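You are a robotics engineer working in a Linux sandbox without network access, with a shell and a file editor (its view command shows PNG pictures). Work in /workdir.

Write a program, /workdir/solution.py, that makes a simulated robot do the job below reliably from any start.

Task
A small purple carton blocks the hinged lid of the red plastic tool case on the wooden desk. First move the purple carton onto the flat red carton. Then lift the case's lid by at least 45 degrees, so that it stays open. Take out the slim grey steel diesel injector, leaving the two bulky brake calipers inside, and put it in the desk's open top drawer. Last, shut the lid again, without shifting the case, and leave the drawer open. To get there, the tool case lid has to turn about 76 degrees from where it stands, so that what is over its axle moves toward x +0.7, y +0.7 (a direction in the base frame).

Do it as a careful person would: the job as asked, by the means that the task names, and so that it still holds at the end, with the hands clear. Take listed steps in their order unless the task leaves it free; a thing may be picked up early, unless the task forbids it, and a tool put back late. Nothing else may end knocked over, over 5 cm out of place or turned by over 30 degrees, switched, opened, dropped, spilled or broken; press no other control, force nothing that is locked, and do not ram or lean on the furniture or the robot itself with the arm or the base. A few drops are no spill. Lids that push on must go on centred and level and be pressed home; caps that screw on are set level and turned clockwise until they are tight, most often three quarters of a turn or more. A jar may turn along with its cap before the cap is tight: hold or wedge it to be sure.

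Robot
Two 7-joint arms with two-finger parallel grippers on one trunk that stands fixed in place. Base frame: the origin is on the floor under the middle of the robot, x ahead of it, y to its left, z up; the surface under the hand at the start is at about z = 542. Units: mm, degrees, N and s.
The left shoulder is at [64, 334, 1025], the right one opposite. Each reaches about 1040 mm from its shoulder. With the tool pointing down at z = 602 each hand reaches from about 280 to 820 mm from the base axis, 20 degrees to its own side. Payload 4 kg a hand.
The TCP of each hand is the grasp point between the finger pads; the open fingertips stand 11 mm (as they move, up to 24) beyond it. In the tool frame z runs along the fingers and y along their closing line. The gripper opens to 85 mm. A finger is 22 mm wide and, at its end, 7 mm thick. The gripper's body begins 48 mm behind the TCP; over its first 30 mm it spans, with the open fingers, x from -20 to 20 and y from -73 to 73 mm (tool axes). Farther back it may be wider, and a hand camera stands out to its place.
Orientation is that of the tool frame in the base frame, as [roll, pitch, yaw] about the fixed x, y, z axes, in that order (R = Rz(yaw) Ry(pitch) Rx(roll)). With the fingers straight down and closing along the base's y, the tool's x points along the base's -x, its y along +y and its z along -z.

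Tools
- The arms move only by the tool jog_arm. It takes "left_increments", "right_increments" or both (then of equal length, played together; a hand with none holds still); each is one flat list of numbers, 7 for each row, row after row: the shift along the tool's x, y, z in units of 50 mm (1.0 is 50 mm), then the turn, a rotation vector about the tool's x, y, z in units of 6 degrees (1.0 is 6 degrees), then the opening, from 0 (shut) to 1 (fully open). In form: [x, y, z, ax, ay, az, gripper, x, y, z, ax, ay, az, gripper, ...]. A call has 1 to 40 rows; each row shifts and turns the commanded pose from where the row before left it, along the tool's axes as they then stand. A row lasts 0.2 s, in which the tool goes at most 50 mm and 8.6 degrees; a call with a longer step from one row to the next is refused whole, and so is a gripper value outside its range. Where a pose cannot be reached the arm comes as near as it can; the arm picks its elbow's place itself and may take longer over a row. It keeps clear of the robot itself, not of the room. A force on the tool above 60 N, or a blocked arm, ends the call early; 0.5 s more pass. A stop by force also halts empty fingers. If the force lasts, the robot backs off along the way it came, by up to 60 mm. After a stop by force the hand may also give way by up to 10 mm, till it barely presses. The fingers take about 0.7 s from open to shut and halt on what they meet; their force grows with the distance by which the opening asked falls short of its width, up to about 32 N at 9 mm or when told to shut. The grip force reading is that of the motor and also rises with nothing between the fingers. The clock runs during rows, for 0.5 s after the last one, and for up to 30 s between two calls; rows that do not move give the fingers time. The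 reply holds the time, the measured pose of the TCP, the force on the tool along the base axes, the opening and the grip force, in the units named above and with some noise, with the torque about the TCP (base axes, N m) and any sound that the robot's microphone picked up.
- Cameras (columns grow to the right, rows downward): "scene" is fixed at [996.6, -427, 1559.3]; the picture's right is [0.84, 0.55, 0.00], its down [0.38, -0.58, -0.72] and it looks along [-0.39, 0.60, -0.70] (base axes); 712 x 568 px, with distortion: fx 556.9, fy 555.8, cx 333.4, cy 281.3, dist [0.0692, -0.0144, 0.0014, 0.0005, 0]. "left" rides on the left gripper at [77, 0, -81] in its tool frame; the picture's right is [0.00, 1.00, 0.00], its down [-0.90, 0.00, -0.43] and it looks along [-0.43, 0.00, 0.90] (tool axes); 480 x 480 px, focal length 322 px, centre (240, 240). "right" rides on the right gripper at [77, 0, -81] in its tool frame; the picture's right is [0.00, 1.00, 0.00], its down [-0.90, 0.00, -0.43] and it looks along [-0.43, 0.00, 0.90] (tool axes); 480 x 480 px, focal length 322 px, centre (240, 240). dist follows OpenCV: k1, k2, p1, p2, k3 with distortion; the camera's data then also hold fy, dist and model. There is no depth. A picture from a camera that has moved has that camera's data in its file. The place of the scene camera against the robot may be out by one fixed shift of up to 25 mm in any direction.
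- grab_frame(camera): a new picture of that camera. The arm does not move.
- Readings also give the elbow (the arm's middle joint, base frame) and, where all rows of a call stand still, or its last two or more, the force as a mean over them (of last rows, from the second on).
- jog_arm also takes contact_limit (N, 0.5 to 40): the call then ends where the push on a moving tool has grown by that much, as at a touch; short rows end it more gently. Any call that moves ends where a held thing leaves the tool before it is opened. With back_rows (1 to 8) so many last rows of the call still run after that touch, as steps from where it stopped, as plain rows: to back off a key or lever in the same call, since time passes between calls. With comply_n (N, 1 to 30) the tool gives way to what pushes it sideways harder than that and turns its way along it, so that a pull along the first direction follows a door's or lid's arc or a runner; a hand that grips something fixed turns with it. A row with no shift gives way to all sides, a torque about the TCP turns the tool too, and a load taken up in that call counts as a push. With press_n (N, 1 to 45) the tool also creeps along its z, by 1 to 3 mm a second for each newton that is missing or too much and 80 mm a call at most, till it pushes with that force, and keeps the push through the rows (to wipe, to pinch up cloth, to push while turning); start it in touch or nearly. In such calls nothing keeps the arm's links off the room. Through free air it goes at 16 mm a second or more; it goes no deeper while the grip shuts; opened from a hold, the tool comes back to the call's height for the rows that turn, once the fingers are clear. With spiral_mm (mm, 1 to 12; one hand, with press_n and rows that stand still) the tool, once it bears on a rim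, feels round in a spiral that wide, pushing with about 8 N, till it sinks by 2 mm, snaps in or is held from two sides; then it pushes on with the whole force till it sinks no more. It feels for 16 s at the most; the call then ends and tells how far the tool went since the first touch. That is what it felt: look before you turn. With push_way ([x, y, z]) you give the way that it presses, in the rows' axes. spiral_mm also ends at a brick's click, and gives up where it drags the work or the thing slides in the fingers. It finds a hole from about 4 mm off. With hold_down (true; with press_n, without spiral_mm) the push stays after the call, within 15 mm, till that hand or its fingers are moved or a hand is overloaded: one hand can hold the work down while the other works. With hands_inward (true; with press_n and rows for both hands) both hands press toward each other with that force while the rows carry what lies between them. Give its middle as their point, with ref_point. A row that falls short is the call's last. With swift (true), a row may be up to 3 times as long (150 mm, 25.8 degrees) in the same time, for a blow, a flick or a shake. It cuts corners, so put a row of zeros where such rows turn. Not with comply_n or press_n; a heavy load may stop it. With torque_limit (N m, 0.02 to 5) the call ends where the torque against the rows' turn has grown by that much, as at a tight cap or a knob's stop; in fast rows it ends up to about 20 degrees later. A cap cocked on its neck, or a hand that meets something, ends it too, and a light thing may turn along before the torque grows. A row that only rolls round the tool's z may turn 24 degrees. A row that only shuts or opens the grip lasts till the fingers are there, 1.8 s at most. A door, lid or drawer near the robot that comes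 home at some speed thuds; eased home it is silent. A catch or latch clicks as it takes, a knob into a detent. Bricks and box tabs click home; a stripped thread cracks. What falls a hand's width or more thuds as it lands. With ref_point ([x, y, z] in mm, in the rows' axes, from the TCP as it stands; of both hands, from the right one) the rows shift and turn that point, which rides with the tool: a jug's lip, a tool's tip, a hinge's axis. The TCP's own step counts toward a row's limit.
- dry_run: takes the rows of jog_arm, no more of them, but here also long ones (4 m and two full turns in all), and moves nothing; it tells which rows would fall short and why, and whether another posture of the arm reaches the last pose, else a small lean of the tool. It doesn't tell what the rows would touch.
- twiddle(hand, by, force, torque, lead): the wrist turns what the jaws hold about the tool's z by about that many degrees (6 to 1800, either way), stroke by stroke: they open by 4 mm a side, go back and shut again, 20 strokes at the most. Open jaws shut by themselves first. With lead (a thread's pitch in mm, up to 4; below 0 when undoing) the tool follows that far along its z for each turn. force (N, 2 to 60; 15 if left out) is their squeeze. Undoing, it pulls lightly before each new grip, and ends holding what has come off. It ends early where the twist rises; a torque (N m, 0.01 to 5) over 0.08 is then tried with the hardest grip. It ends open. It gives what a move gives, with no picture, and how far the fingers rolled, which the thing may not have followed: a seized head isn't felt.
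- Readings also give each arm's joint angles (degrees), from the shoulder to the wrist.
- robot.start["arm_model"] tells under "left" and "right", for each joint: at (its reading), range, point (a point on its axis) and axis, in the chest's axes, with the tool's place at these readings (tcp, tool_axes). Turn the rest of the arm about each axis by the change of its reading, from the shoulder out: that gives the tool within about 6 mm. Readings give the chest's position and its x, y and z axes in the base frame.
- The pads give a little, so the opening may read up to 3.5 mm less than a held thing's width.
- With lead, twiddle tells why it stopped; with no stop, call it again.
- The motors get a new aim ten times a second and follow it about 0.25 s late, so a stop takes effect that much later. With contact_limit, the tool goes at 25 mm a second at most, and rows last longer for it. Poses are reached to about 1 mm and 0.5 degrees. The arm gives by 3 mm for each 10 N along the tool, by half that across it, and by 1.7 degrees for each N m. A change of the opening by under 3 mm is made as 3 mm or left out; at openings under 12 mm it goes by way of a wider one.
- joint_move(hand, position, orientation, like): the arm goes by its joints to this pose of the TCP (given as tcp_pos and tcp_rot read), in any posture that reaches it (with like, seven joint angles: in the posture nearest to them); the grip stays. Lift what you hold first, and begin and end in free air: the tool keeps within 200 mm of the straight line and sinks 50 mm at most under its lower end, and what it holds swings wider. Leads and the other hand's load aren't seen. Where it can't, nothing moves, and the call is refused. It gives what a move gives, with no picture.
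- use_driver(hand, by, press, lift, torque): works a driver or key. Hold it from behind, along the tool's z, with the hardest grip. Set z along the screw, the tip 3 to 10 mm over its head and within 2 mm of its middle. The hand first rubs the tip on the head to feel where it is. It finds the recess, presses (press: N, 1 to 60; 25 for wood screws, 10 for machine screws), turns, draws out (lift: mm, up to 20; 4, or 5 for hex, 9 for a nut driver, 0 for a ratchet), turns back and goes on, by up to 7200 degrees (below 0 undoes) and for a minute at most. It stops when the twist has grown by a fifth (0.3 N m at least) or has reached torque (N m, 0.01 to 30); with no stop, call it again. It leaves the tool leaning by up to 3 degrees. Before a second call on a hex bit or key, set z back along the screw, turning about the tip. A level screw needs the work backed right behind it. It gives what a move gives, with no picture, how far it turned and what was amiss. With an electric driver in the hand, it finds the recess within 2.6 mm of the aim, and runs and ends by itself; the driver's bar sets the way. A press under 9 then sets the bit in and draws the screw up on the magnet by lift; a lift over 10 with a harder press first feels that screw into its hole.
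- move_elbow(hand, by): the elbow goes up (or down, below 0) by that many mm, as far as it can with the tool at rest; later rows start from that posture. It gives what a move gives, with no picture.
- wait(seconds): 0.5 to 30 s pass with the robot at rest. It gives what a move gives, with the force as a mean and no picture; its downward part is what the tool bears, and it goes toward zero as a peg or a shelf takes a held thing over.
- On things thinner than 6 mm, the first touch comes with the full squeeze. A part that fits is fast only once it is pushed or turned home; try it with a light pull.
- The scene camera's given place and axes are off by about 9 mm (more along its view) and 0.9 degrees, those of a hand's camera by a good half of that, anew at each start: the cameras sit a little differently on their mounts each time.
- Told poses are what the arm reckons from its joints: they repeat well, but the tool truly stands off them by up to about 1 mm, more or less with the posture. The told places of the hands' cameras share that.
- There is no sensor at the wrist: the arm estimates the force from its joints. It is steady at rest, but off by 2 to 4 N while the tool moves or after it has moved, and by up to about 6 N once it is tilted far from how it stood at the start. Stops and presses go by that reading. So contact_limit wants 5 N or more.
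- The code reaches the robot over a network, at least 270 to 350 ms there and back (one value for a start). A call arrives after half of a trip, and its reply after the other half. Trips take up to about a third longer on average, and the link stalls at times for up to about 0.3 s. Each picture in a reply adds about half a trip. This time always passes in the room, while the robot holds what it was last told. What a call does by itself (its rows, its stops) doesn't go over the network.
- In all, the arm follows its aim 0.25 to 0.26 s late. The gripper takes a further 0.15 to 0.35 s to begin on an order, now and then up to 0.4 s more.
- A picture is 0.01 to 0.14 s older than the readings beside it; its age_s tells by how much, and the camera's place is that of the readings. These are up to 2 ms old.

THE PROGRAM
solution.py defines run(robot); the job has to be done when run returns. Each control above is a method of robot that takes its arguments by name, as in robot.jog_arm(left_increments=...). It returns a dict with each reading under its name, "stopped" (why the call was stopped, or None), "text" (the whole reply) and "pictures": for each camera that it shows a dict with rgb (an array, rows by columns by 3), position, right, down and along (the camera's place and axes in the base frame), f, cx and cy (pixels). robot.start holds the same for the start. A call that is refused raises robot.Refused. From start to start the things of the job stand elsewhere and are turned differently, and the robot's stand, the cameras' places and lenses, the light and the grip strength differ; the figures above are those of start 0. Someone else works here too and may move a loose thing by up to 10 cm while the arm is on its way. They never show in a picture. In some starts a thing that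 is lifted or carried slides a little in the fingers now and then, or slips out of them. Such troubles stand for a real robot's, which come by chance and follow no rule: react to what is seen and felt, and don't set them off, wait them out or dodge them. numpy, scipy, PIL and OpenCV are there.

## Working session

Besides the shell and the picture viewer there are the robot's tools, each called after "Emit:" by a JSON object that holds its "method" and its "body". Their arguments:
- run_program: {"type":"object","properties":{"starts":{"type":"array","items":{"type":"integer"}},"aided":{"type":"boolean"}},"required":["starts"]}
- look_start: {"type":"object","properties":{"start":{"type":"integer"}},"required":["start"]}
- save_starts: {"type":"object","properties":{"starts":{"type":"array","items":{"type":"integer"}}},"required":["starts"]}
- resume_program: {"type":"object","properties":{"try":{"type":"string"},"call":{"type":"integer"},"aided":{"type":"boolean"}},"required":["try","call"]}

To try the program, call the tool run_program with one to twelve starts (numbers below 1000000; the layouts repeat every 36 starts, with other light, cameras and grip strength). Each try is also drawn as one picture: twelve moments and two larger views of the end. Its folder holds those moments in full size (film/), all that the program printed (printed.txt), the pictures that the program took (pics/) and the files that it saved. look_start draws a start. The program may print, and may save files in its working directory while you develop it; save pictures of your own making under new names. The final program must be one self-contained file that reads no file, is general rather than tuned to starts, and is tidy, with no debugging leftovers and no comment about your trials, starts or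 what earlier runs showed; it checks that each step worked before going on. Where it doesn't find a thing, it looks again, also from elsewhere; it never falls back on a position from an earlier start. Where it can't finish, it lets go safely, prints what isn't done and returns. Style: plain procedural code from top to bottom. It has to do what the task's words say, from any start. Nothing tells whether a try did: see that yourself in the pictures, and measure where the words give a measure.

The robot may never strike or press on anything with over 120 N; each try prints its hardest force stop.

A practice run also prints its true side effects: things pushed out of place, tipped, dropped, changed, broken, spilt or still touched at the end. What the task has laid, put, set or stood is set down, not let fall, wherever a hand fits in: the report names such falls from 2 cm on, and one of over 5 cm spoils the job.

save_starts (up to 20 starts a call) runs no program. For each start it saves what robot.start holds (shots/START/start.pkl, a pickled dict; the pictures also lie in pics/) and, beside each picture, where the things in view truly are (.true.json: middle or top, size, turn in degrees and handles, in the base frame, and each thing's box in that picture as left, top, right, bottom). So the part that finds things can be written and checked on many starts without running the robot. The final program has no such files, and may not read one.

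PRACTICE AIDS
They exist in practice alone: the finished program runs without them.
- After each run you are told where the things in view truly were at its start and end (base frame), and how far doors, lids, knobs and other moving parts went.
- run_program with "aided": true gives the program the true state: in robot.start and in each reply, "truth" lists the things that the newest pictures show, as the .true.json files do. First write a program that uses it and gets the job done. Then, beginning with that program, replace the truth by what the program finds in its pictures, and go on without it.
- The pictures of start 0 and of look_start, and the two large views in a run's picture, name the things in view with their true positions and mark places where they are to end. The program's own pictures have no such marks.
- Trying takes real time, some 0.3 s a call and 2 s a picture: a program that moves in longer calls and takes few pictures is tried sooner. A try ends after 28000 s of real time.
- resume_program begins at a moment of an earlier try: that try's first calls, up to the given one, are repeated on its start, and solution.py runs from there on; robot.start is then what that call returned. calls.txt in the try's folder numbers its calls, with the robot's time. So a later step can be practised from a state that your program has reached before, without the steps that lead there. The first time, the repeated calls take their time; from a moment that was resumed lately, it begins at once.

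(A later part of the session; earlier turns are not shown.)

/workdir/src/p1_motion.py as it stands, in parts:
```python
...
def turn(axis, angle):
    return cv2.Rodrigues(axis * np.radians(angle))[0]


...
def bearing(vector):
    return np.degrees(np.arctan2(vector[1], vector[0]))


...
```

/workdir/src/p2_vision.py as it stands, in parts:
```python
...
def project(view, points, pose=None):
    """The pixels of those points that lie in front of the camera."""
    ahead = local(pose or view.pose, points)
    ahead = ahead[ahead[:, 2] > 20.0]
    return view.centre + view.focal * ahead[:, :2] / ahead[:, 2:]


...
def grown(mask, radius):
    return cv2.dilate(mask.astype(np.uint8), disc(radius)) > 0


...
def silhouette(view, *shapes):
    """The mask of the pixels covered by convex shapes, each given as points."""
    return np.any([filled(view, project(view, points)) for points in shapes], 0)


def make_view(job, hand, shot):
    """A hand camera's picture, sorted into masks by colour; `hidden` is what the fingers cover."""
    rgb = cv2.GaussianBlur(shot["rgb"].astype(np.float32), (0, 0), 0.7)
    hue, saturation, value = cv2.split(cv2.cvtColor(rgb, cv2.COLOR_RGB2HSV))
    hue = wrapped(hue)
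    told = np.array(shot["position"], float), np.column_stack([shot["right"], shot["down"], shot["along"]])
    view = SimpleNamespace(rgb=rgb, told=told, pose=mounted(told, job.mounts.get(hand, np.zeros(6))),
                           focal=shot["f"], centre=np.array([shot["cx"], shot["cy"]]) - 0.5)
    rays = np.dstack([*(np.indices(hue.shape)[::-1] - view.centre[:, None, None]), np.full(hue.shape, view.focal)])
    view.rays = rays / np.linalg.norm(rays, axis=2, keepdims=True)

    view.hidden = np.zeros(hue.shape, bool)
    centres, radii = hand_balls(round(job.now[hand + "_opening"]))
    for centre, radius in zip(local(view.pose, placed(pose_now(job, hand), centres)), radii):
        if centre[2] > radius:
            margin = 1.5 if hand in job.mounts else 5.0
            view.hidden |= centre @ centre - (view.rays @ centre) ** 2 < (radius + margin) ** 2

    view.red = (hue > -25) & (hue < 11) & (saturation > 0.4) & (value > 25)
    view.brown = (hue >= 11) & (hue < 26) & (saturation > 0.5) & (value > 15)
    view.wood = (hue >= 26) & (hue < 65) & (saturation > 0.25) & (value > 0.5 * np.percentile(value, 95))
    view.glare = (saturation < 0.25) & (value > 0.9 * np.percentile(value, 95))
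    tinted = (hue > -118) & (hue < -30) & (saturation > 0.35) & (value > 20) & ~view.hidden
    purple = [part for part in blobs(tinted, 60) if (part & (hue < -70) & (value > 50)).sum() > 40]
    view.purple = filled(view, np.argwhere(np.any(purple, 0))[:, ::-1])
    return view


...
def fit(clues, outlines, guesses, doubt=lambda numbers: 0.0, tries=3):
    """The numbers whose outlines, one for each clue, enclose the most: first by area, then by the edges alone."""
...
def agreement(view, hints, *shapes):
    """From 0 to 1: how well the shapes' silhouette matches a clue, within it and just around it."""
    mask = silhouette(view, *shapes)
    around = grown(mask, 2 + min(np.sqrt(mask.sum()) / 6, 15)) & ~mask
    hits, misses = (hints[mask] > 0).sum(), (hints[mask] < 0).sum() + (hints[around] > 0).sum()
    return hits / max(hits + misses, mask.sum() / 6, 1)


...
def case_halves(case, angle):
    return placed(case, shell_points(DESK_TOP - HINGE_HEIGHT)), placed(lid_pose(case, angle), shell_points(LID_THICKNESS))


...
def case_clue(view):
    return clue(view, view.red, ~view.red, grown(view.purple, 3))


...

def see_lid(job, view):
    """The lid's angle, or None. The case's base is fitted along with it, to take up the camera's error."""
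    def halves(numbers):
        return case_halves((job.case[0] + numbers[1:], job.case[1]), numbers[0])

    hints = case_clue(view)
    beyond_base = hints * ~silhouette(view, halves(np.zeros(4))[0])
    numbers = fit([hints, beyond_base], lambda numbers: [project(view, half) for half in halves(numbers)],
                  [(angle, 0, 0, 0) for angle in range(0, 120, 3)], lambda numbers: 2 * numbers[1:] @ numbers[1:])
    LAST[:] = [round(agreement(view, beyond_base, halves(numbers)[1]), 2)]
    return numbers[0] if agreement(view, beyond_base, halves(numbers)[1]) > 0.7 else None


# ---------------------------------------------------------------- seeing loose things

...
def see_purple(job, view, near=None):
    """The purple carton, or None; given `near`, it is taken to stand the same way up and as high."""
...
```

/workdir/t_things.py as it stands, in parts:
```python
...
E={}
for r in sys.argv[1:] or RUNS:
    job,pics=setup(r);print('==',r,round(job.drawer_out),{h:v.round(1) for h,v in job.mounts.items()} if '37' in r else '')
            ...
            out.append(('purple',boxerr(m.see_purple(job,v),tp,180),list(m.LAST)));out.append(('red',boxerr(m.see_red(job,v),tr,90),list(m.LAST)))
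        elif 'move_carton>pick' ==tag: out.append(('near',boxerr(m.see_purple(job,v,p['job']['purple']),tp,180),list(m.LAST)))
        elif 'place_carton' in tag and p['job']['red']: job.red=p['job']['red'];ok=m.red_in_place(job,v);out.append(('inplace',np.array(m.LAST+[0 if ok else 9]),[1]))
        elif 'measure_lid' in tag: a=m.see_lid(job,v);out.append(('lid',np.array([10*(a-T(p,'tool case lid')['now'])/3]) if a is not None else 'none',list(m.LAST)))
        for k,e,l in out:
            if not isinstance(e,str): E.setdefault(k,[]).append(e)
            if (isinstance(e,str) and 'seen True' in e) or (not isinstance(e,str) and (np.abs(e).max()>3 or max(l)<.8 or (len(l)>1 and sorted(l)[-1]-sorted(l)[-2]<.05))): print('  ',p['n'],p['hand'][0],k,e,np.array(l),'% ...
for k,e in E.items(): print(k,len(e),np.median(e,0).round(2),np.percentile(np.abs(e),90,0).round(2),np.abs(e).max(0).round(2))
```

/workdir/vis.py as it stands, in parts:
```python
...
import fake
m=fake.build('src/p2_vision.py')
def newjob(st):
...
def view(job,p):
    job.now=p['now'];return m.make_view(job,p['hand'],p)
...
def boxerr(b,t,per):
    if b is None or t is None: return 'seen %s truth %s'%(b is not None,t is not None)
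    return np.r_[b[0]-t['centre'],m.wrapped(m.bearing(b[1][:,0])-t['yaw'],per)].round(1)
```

View /tmp/m.png

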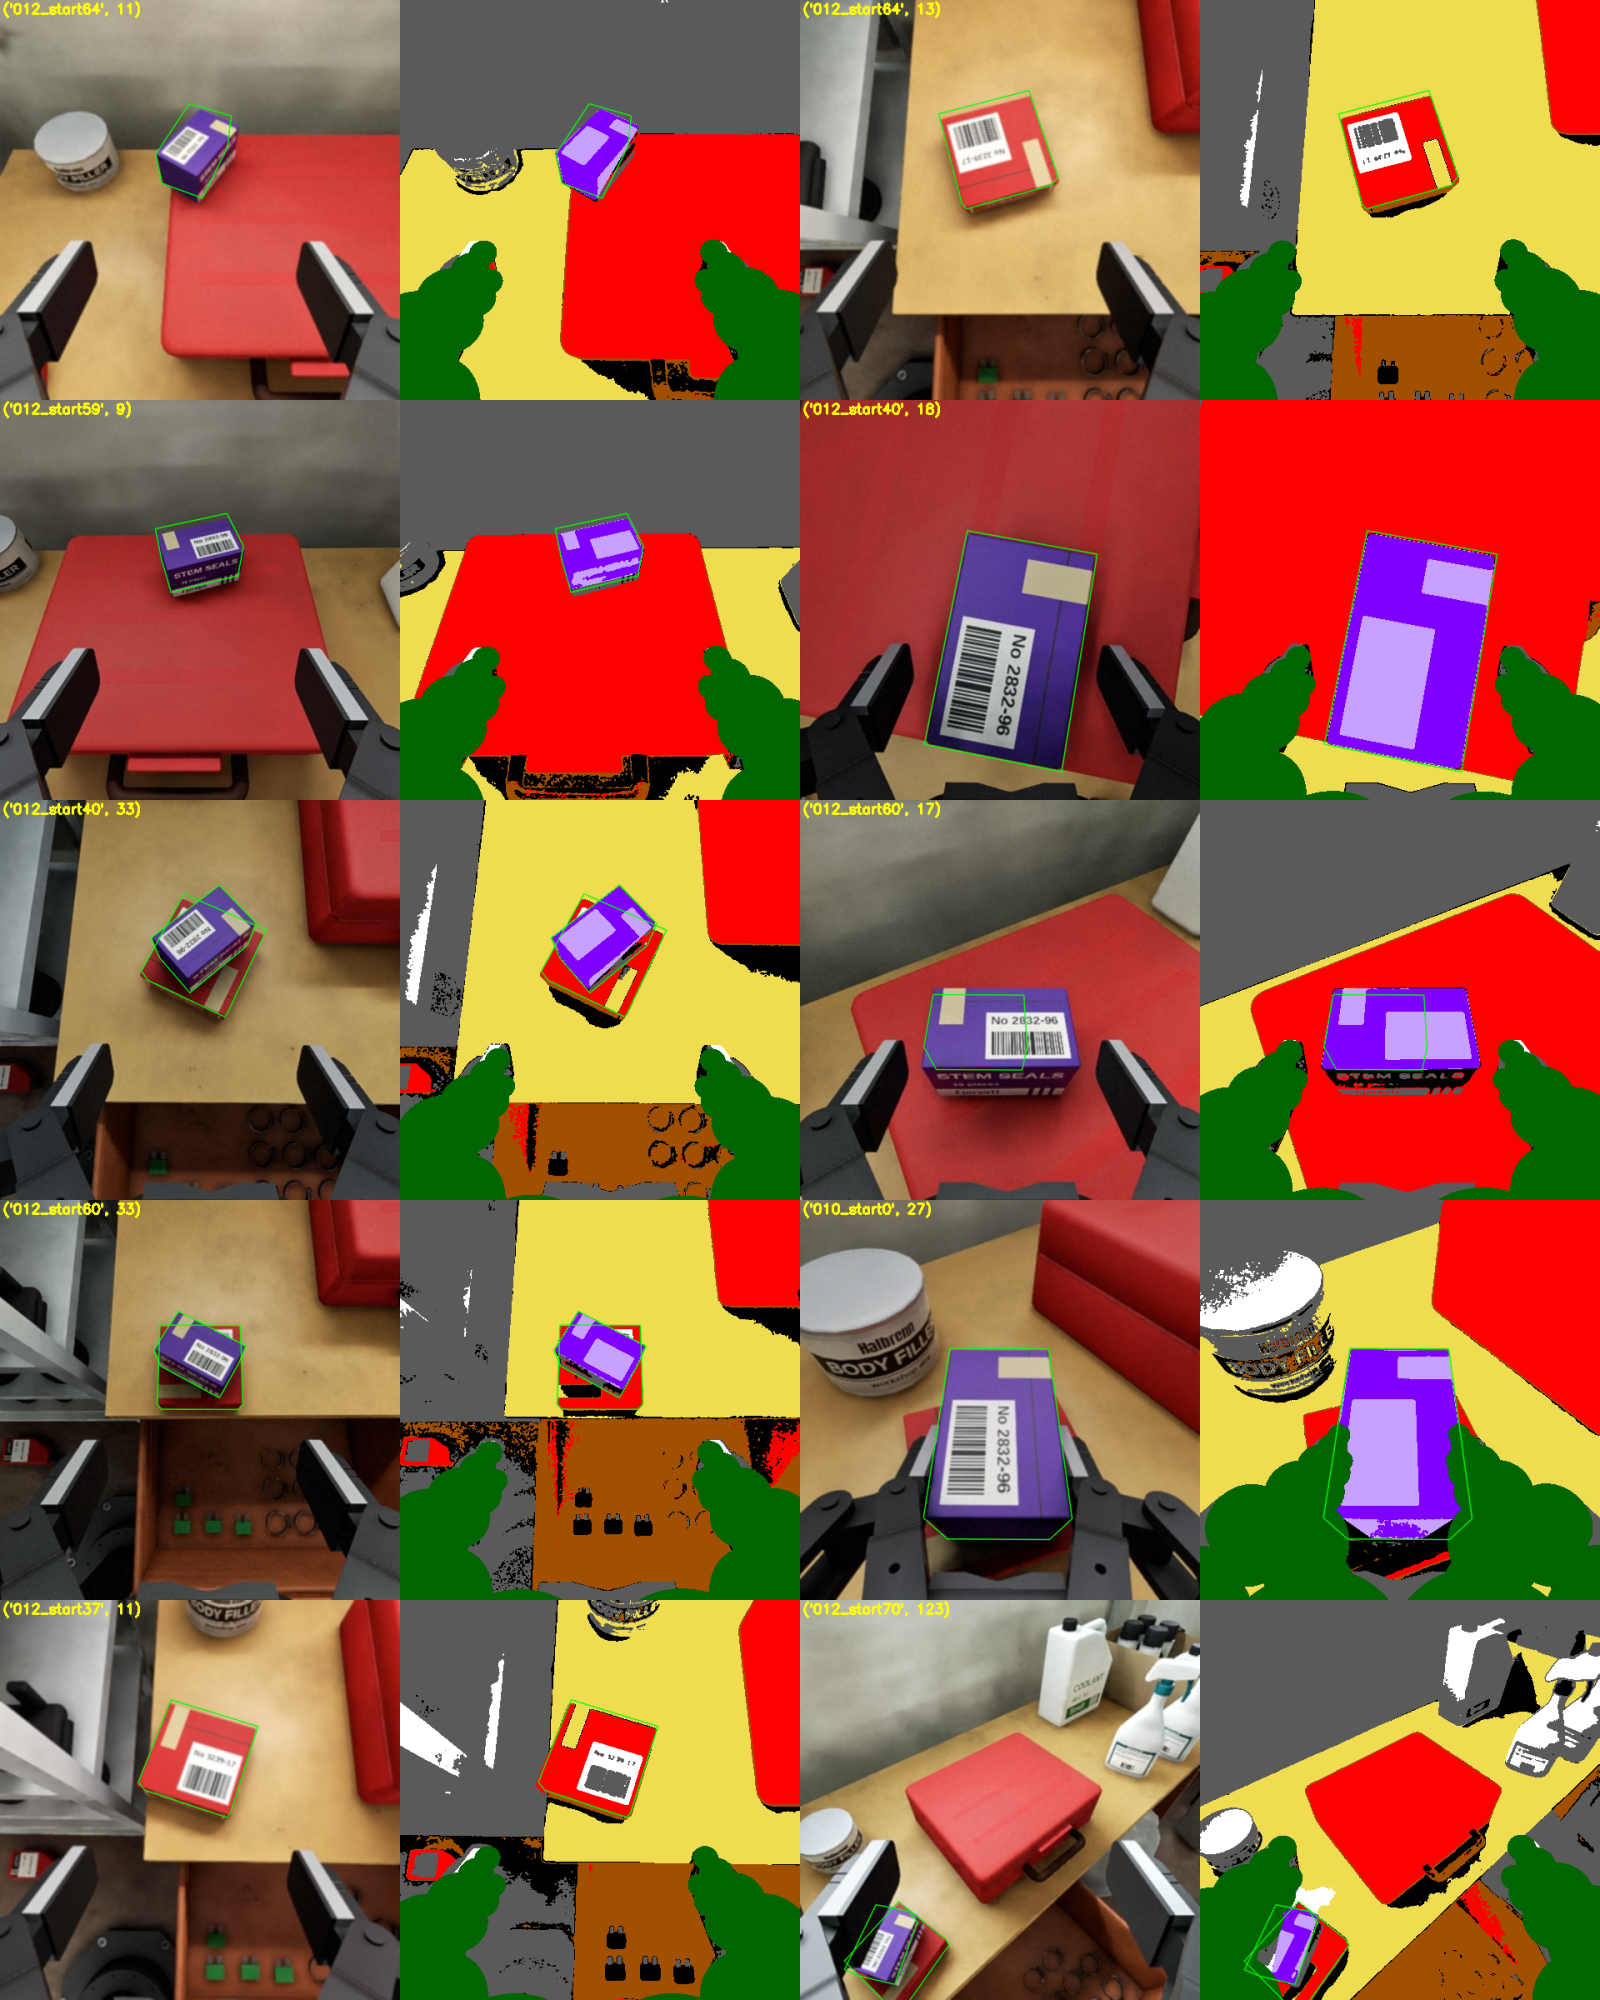

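```bash
cd /workdir && python3 - <<'E'
s=open('src/p2_vision.py').read()
s=s.replace('''< (radius + margin) ** 2
''','''< (radius + margin) ** 2
    view.hidden &= grown(saturation * value < 45, 3)
''').replace('''            margin = 1.5 if hand in job.mounts else 5.0
''','').replace("(radius + margin)","(radius + 5.0)")
a=s.index("def see_lid(");b=s.index("# ---------------------------------------------------------------- seeing loose")
s=s[:a]+'''def see_lid(job, view):
    """The lid's angle, or None."""
    def lid(numbers):
        return case_halves(job.case, numbers[0])[1]

    hints = case_clue(view) * ~silhouette(view, case_halves(job.case, 0.0)[0])
    numbers = fit([hints], lambda numbers: [project(view, lid(numbers))], [[angle] for angle in range(0, 120, 3)])
    return max(numbers[0], 0.0) if agreement(view, hints, lid(numbers)) > 0.6 else None


'''+s[b:]
open('src/p2_vision.py','w').write(s)
s=open('t_things.py').read()
s=s.replace("out.append(('near',boxerr(m.see_purple(job,v,p['job']['purple']),tp,180),list(m.LAST)))","e=boxerr(m.see_purple(job,v,p['job']['purple']),tp,180);e[:3]=(e[:3]@m.turn(m.UP,m.bearing(p['right']))).round(1);out.append(('near',e,list(m.LAST)))").replace("'none',list(m.LAST)","'none',[1]").replace("max(l)<.8","max(l)<.75")
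open('t_things.py','w').write(s)
E
sed -i 's/or RUNS:/or RUNS[2:]:/' t_inj.py
export OMP_NUM_THREADS=1; python3 t_things.py > /tmp/o1 & python3 t_inj.py; wait; cat /tmp/o1
```

```text
== 012_start37
   48 r look_in_drawer>l ABSENT [0.69]  0.3s
   calipers [array([-95., -78.,   1.]), array([-87.,  65.,   4.])]
   51 r find_injector>lo here [0.92] [ 0.6 -0.5  3.8  2.   0.  44.6] 0.6s
   55 r pick here [0.94] [-0.6  0.7  7.4  4.3  0.  87.8] 0.4s
   57 r pick here [0.89] [-0.2  1.7 -2.9 -2.2  0.  45.1] 0.4s
   64 r find_injector>lo here [0.92] [ 0.3 -0.2  1.7 77.9 90.  -2.9] 0.2s
   77 l pick here [0.9] [  0.    0.1   1.  102.4  90.   -3.4] 0.3s
   85 r find_injector>lo here [0.91] [ -0.1   0.5   0.4 101.4  90.   -3. ] 0.3s
   92 l pick here [0.91] [ 0.4  1.1 -1.  96.5 90.  -0.9] 0.3s
   100 r find_injector>lo here [0.92] [-0.2  0.8 -1.8 81.  90.  -2.8] 0.3s
   104 r pick here [0.91] [-0.6  0.3 -0.6 83.3 90.   0. ] 0.3s
   106 r pick here [0.91] [ -2.2   0.8   6.2 102.8  90.    3. ] 0.4s
   110 r find_injector>lo here [0.9] [  3.8  -1.6   8.5 -58.7  90.    8.4] 0.3s
   116 l pick here [0.9] [  2.6  -1.8   6.6 107.1  90.    7.6] 0.3s
   123 r find_injector>lo here [0.9] [  3.8  -1.1   7.9 -59.6  90.    8.4] 0.2s
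   129 l pick here [0.9] [  2.6  -0.9   5.7 105.   90.    7.5] 0.4s
   136 r find_injector>lo here [0.91] [  4.2  -1.    8.5 -58.   90.    8.8] 0.2s
   142 l pick here [0.9] [  2.9  -0.9   4.9 103.8  90.    6.8] 0.3s
   149 r find_injector>lo here [0.91] [  3.3  -1.1   6.9 -59.   90.    7.9] 0.2s
   155 l pick here [0.9] [  2.2  -1.4   6.4 107.   90.    7.5] 0.4s
   162 r find_injector>lo here [0.91] [  4.3  -1.6   8.2 -58.5  90.    8.2] 0.2s
== 012_start40
   53 r look_in_drawer>l ABSENT [0.65]  0.4s
   calipers [array([-90., -72.,   1.]), array([-87.,  80., -89.])]
   56 r find_injector>lo here [0.93] [ 1.7 -1.5  6.7  1.7  0.  89.4] 0.7s
   60 r pick here [0.93] [  4.5   0.    4.6   3.2   0.  -89.4] 0.3s
   62 r pick here [0.91] [ -8.7  -0.7  -1.8  48.5   0.  -87.2] 0.4s
   74 r look_in_drawer>l here [0.68] [123.2  71.6  36.4  85.8   0.  -77.9] 0.3s
== 012_start46
   52 r look_in_drawer>l ABSENT [0.73]  0.2s
   calipers [array([-90., -75.,   1.]), array([-81.,  69.,  -1.])]
   55 r find_injector>lo here [0.91] [-1.7 -0.7  8.5  0.3  0.  88.7] 0.5s
   59 r pick here [0.93] [ -2.6  -0.8   8.6  18.9   0.  -84.1] 0.3s
   61 r pick here [0.91] [-13.   -1.3   1.2  52.1   0.  -87.2] 0.3s
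   68 r find_injector>lo here [0.91] [-10.   -3.7   5.5 138.6  72.  -17. ] 0.2s
   72 r pick here [0.91] [-10.3  -4.2   8.2  46.9  72.  -35. ] 0.3s
   74 r pick here [0.87] [ -6.1  -8.5  19.3  44.1  72.  -39.2] 0.5s
   83 r find_injector>lo ABSENT [0.61]  0.6s
   86 r find_injector>lo ABSENT [0.65]  0.3s
   89 r find_injector>lo ABSENT [0.8]  0.2s
== 012_start47
   59 l look_in_drawer>l ABSENT [0.7]  0.4s
   calipers [array([-90., -74.,   2.]), array([-79.,  67.,  -7.])]
   61 l find_injector>lo here [0.91] [ -0.5   1.9   5.7   3.5   0.  -18.7] 0.5s
   68 r pick here [0.94] [ -1.4  -0.2   6.1 177.1   0.  -59.6] 0.3s
   70 r pick here [0.93] [ -0.2   0.9  -1.8 180.2   0.   -0.1] 0.4s
   82 r look_in_drawer>l here [0.85] [ -2.4   4.8 -19.1  60.8  90.   -8.2] 0.3s
== 012_start51
   59 l look_in_drawer>l ABSENT [0.69]  0.2s
   calipers [array([-88., -71.,   3.]), array([-82.,  66.,   6.])]
   61 l find_injector>lo here [0.91] [-1.   3.6  9.3  0.5  0.  46.2] 0.6s
   68 r pick here [0.93] [  1.8   1.6   3.6 166.1   0.   88.4] 0.3s
   70 r pick here [0.93] [  0.4   1.    1.2 179.4   0.    0.3] 0.4s
   82 r look_in_drawer>l here [0.91] [  1.1   0.7 -12.2  -0.1   0.   43.7] 0.2s
== 012_start56
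   60 r look_in_drawer>l ABSENT [0.73]  0.3s
   calipers [array([-91., -74.,   2.]), array([-83.,  70.,  -1.])]
   63 r find_injector>lo here [0.92] [-0.7 -1.1  1.8  1.1  0.  89.7] 0.5s
   67 r pick here [0.93] [  1.4  -0.6   5.2   3.5   0.  -90. ] 0.3s
   69 r pick here [0.9] [-14.3  -0.8  -0.5  56.2   0.  -89.2] 0.4s
   80 r look_in_drawer>l here [0.91] [  0.5   0.8 -14.6  -3.5   0.  -63.3] 0.3s
== 012_start57
   59 l look_in_drawer>l ABSENT [0.76]  0.3s
   calipers [array([-90., -73.,   1.]), array([-82.,  67.,   8.])]
   61 l find_injector>lo here [0.91] [-0.1  0.5  9.   3.8  0.  49.6] 0.6s
   68 r pick here [0.94] [  3.1   3.1   2.  166.7   0.  -89.1] 0.3s
   70 r pick here [0.92] [ 2.7  2.4  0.5  1.1  0.  30.7] 0.4s
   82 r look_in_drawer>l here [0.66] [ 37.3 168.5 -25.3  83.1   0.   58.6] 0.3s
== 012_start58
   57 l look_in_drawer>l ABSENT [0.74]  0.4s
   calipers [array([-88., -71.,   1.]), array([-77.,  73.,  -1.])]
   62 r find_injector>lo here [0.92] [ -1.6  -0.4   0.4 178.7   0.   81.4] 0.6s
   66 r pick here [0.93] [ -1.5   1.7   6.3 171.6   0.  -63.2] 0.3s
   68 r pick here [0.93] [-1.1  1.6  1.9 -1.1  0.   0.3] 0.4s
   79 r look_in_drawer>l here [0.94] [  0.3   3.5 -17.3  -0.4   0.   46.5] 0.4s
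== 012_start59
   64 l look_in_drawer>l ABSENT [0.77]  0.3s
   calipers [array([-90., -72.,   3.]), array([-84.,  78.,   6.])]
   66 l find_injector>lo here [0.93] [ 2.2  1.6  5.4  0.3  0.  45.7] 0.5s
   73 r pick here [0.93] [  0.4   3.3   3.3 165.3   0.  -85.6] 0.3s
   75 r pick here [0.93] [ -0.5   2.1   0.7 179.7   0.  -30. ] 0.4s
   87 r look_in_drawer>l here [0.75] [ 22.3 156.3 -37.2  74.1   0.   15.4] 0.2s
== 012_start60
   61 l look_in_drawer>l ABSENT [0.81]  0.3s
   calipers [array([-90., -71.,   1.]), array([-86.,  79., -85.])]
   63 l find_injector>lo here [0.92] [ 0.9  2.1  8.5  0.3  0.  46. ] 0.4s
   70 r pick here [0.95] [  3.1   2.3   2.  164.9   0.  -88.9] 0.3s
   72 r pick here [0.93] [  1.8   1.3   1.3 179.6   0.   30.1] 0.4s
   84 r look_in_drawer>l here [0.87] [-0.  -1.  -0.5  0.3  0.  75. ] 0.3s
== 012_start64
   65 l look_in_drawer>l ABSENT [0.73]  0.3s
   calipers [array([-91.,  65.,  -1.]), array([-88., -73.,   1.])]
   67 l find_injector>lo here [0.93] [  2.2  -0.8   9.8 162.8   0.   45.2] 0.6s
   71 l pick here [0.93] [  3.3  -0.8   4.5 176.4   0.  -61.1] 0.3s
   73 l pick here [0.93] [ 4.1 -1.9 -2.4  1.1  0.  88.2] 0.4s
   84 l look_in_drawer>l here [0.9] [ 0.8 -2.8 -4.  -1.2  0.  45.1] 0.3s
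== 012_start70
   73 l look_in_drawer>l ABSENT [0.72]  0.3s
   calipers [array([-93., -74.,   1.]), array([-86.,  67.,   2.])]
   75 l find_injector>lo here [0.92] [  0.6  -0.1   6.3 173.6   0.  -79. ] 0.6s
   79 l pick here [0.94] [  1.5   0.4   2.1   1.1   0.  -60.9] 0.3s
   81 l pick here [0.91] [ -8.2 -10.5   2.5  53.1   0.  -86.4] 0.4s
   92 l look_in_drawer>l here [0.9] [ -1.2  -2.8  15.4  -7.4   0.  -48.2] 0.3s
== 010_start0 220 
== 010_start5 212 
   42 l purple [-0.   3.4 -0.5  0.1] [0.94 0.73] 0.2s [[234. 197.]]
   44 l purple [ 0.3  3.3 -0.5 -0.1] [0.94 0.74] 0.3s [[233. 180.]]
   120 l lid [3.14077007] [1] 0.0s [[136. 413.]]
== 012_start37 220 {'right': array([ 0.5, -0.1, -3.7,  0.3, -0. , -0. ]), 'left': array([ 3.4, -4.8, -4.3,  0.5, -0.1, -0. ])}
== 012_start40 217 
== 012_start46 206 
   10 r red [-1.   4.8  0.5  0.4] [0.95] 0.2s [[ 36. 283.]]
   46 r lid [3.25401004] [1] 0.0s [[148. 434.]]
   93 r lid [3.17673861] [1] 0.0s [[150. 435.]]
== 012_start47 215 
== 012_start51 210 
== 012_start56 223 
== 012_start57 223 
   16 r near [-0.2  3.8  0.   0.3] [0.98] 0.1s [[231. 295.]]
   18 r near [-1.   4.5  0.   0.2] [0.92] 0.1s [[225. 324.]]
== 012_start58 220 
== 012_start59 222 
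   29 l near [-3.2  2.7  0.   0.4] [0.98] 0.1s [[262. 309.]]
   44 l purple [-0.3  3.3 -0.5  0.8] [0.94 0.75] 0.2s [[244. 194.]]
   46 l purple [-0.3  3.4 -0.5  0.6] [0.93 0.71] 0.3s [[245. 175.]]
== 012_start60 222 
   19 r near [ 0.7 10.7  0.   0.4] [0.87] 0.1s [[239. 332.]]
== 012_start64 217 
   26 l near [17.5 18.4  0.  89.5] [0.97] 0.1s [[408. 340.]]
   29 l purple [ 3.1 -0.8  0.   0.5] [0.94 0.71] 0.2s [[319. 259.]]
   36 l near [1.1 3.2 0.  0.6] [0.97] 0.1s [[233. 294.]]
== 012_start70 222 
   31 l red [-4.5 -1.1  0.5 -0.6] [1.] 0.3s [[-13. 375.]]
purple 45 [ 0.   0.1 -0.5 -0.1] [1.86 1.88 0.5  1.  ] [3.1 3.4 0.5 1.9]
red 53 [0.1 0.  0.5 0. ] [2.08 1.7  0.5  0.8 ] [4.5 4.8 0.5 1.5]
inplace 30 [0.   0.08 0.  ] [0.03 0.18 0.  ] [0.08 0.35 0.  ]
lid 56 [0.] [2.65] [3.25]
near 27 [0.1 1.1 0.  0.2] [2.34 4.08 0.   1.  ] [17.5 18.4  0.  89.5]
```

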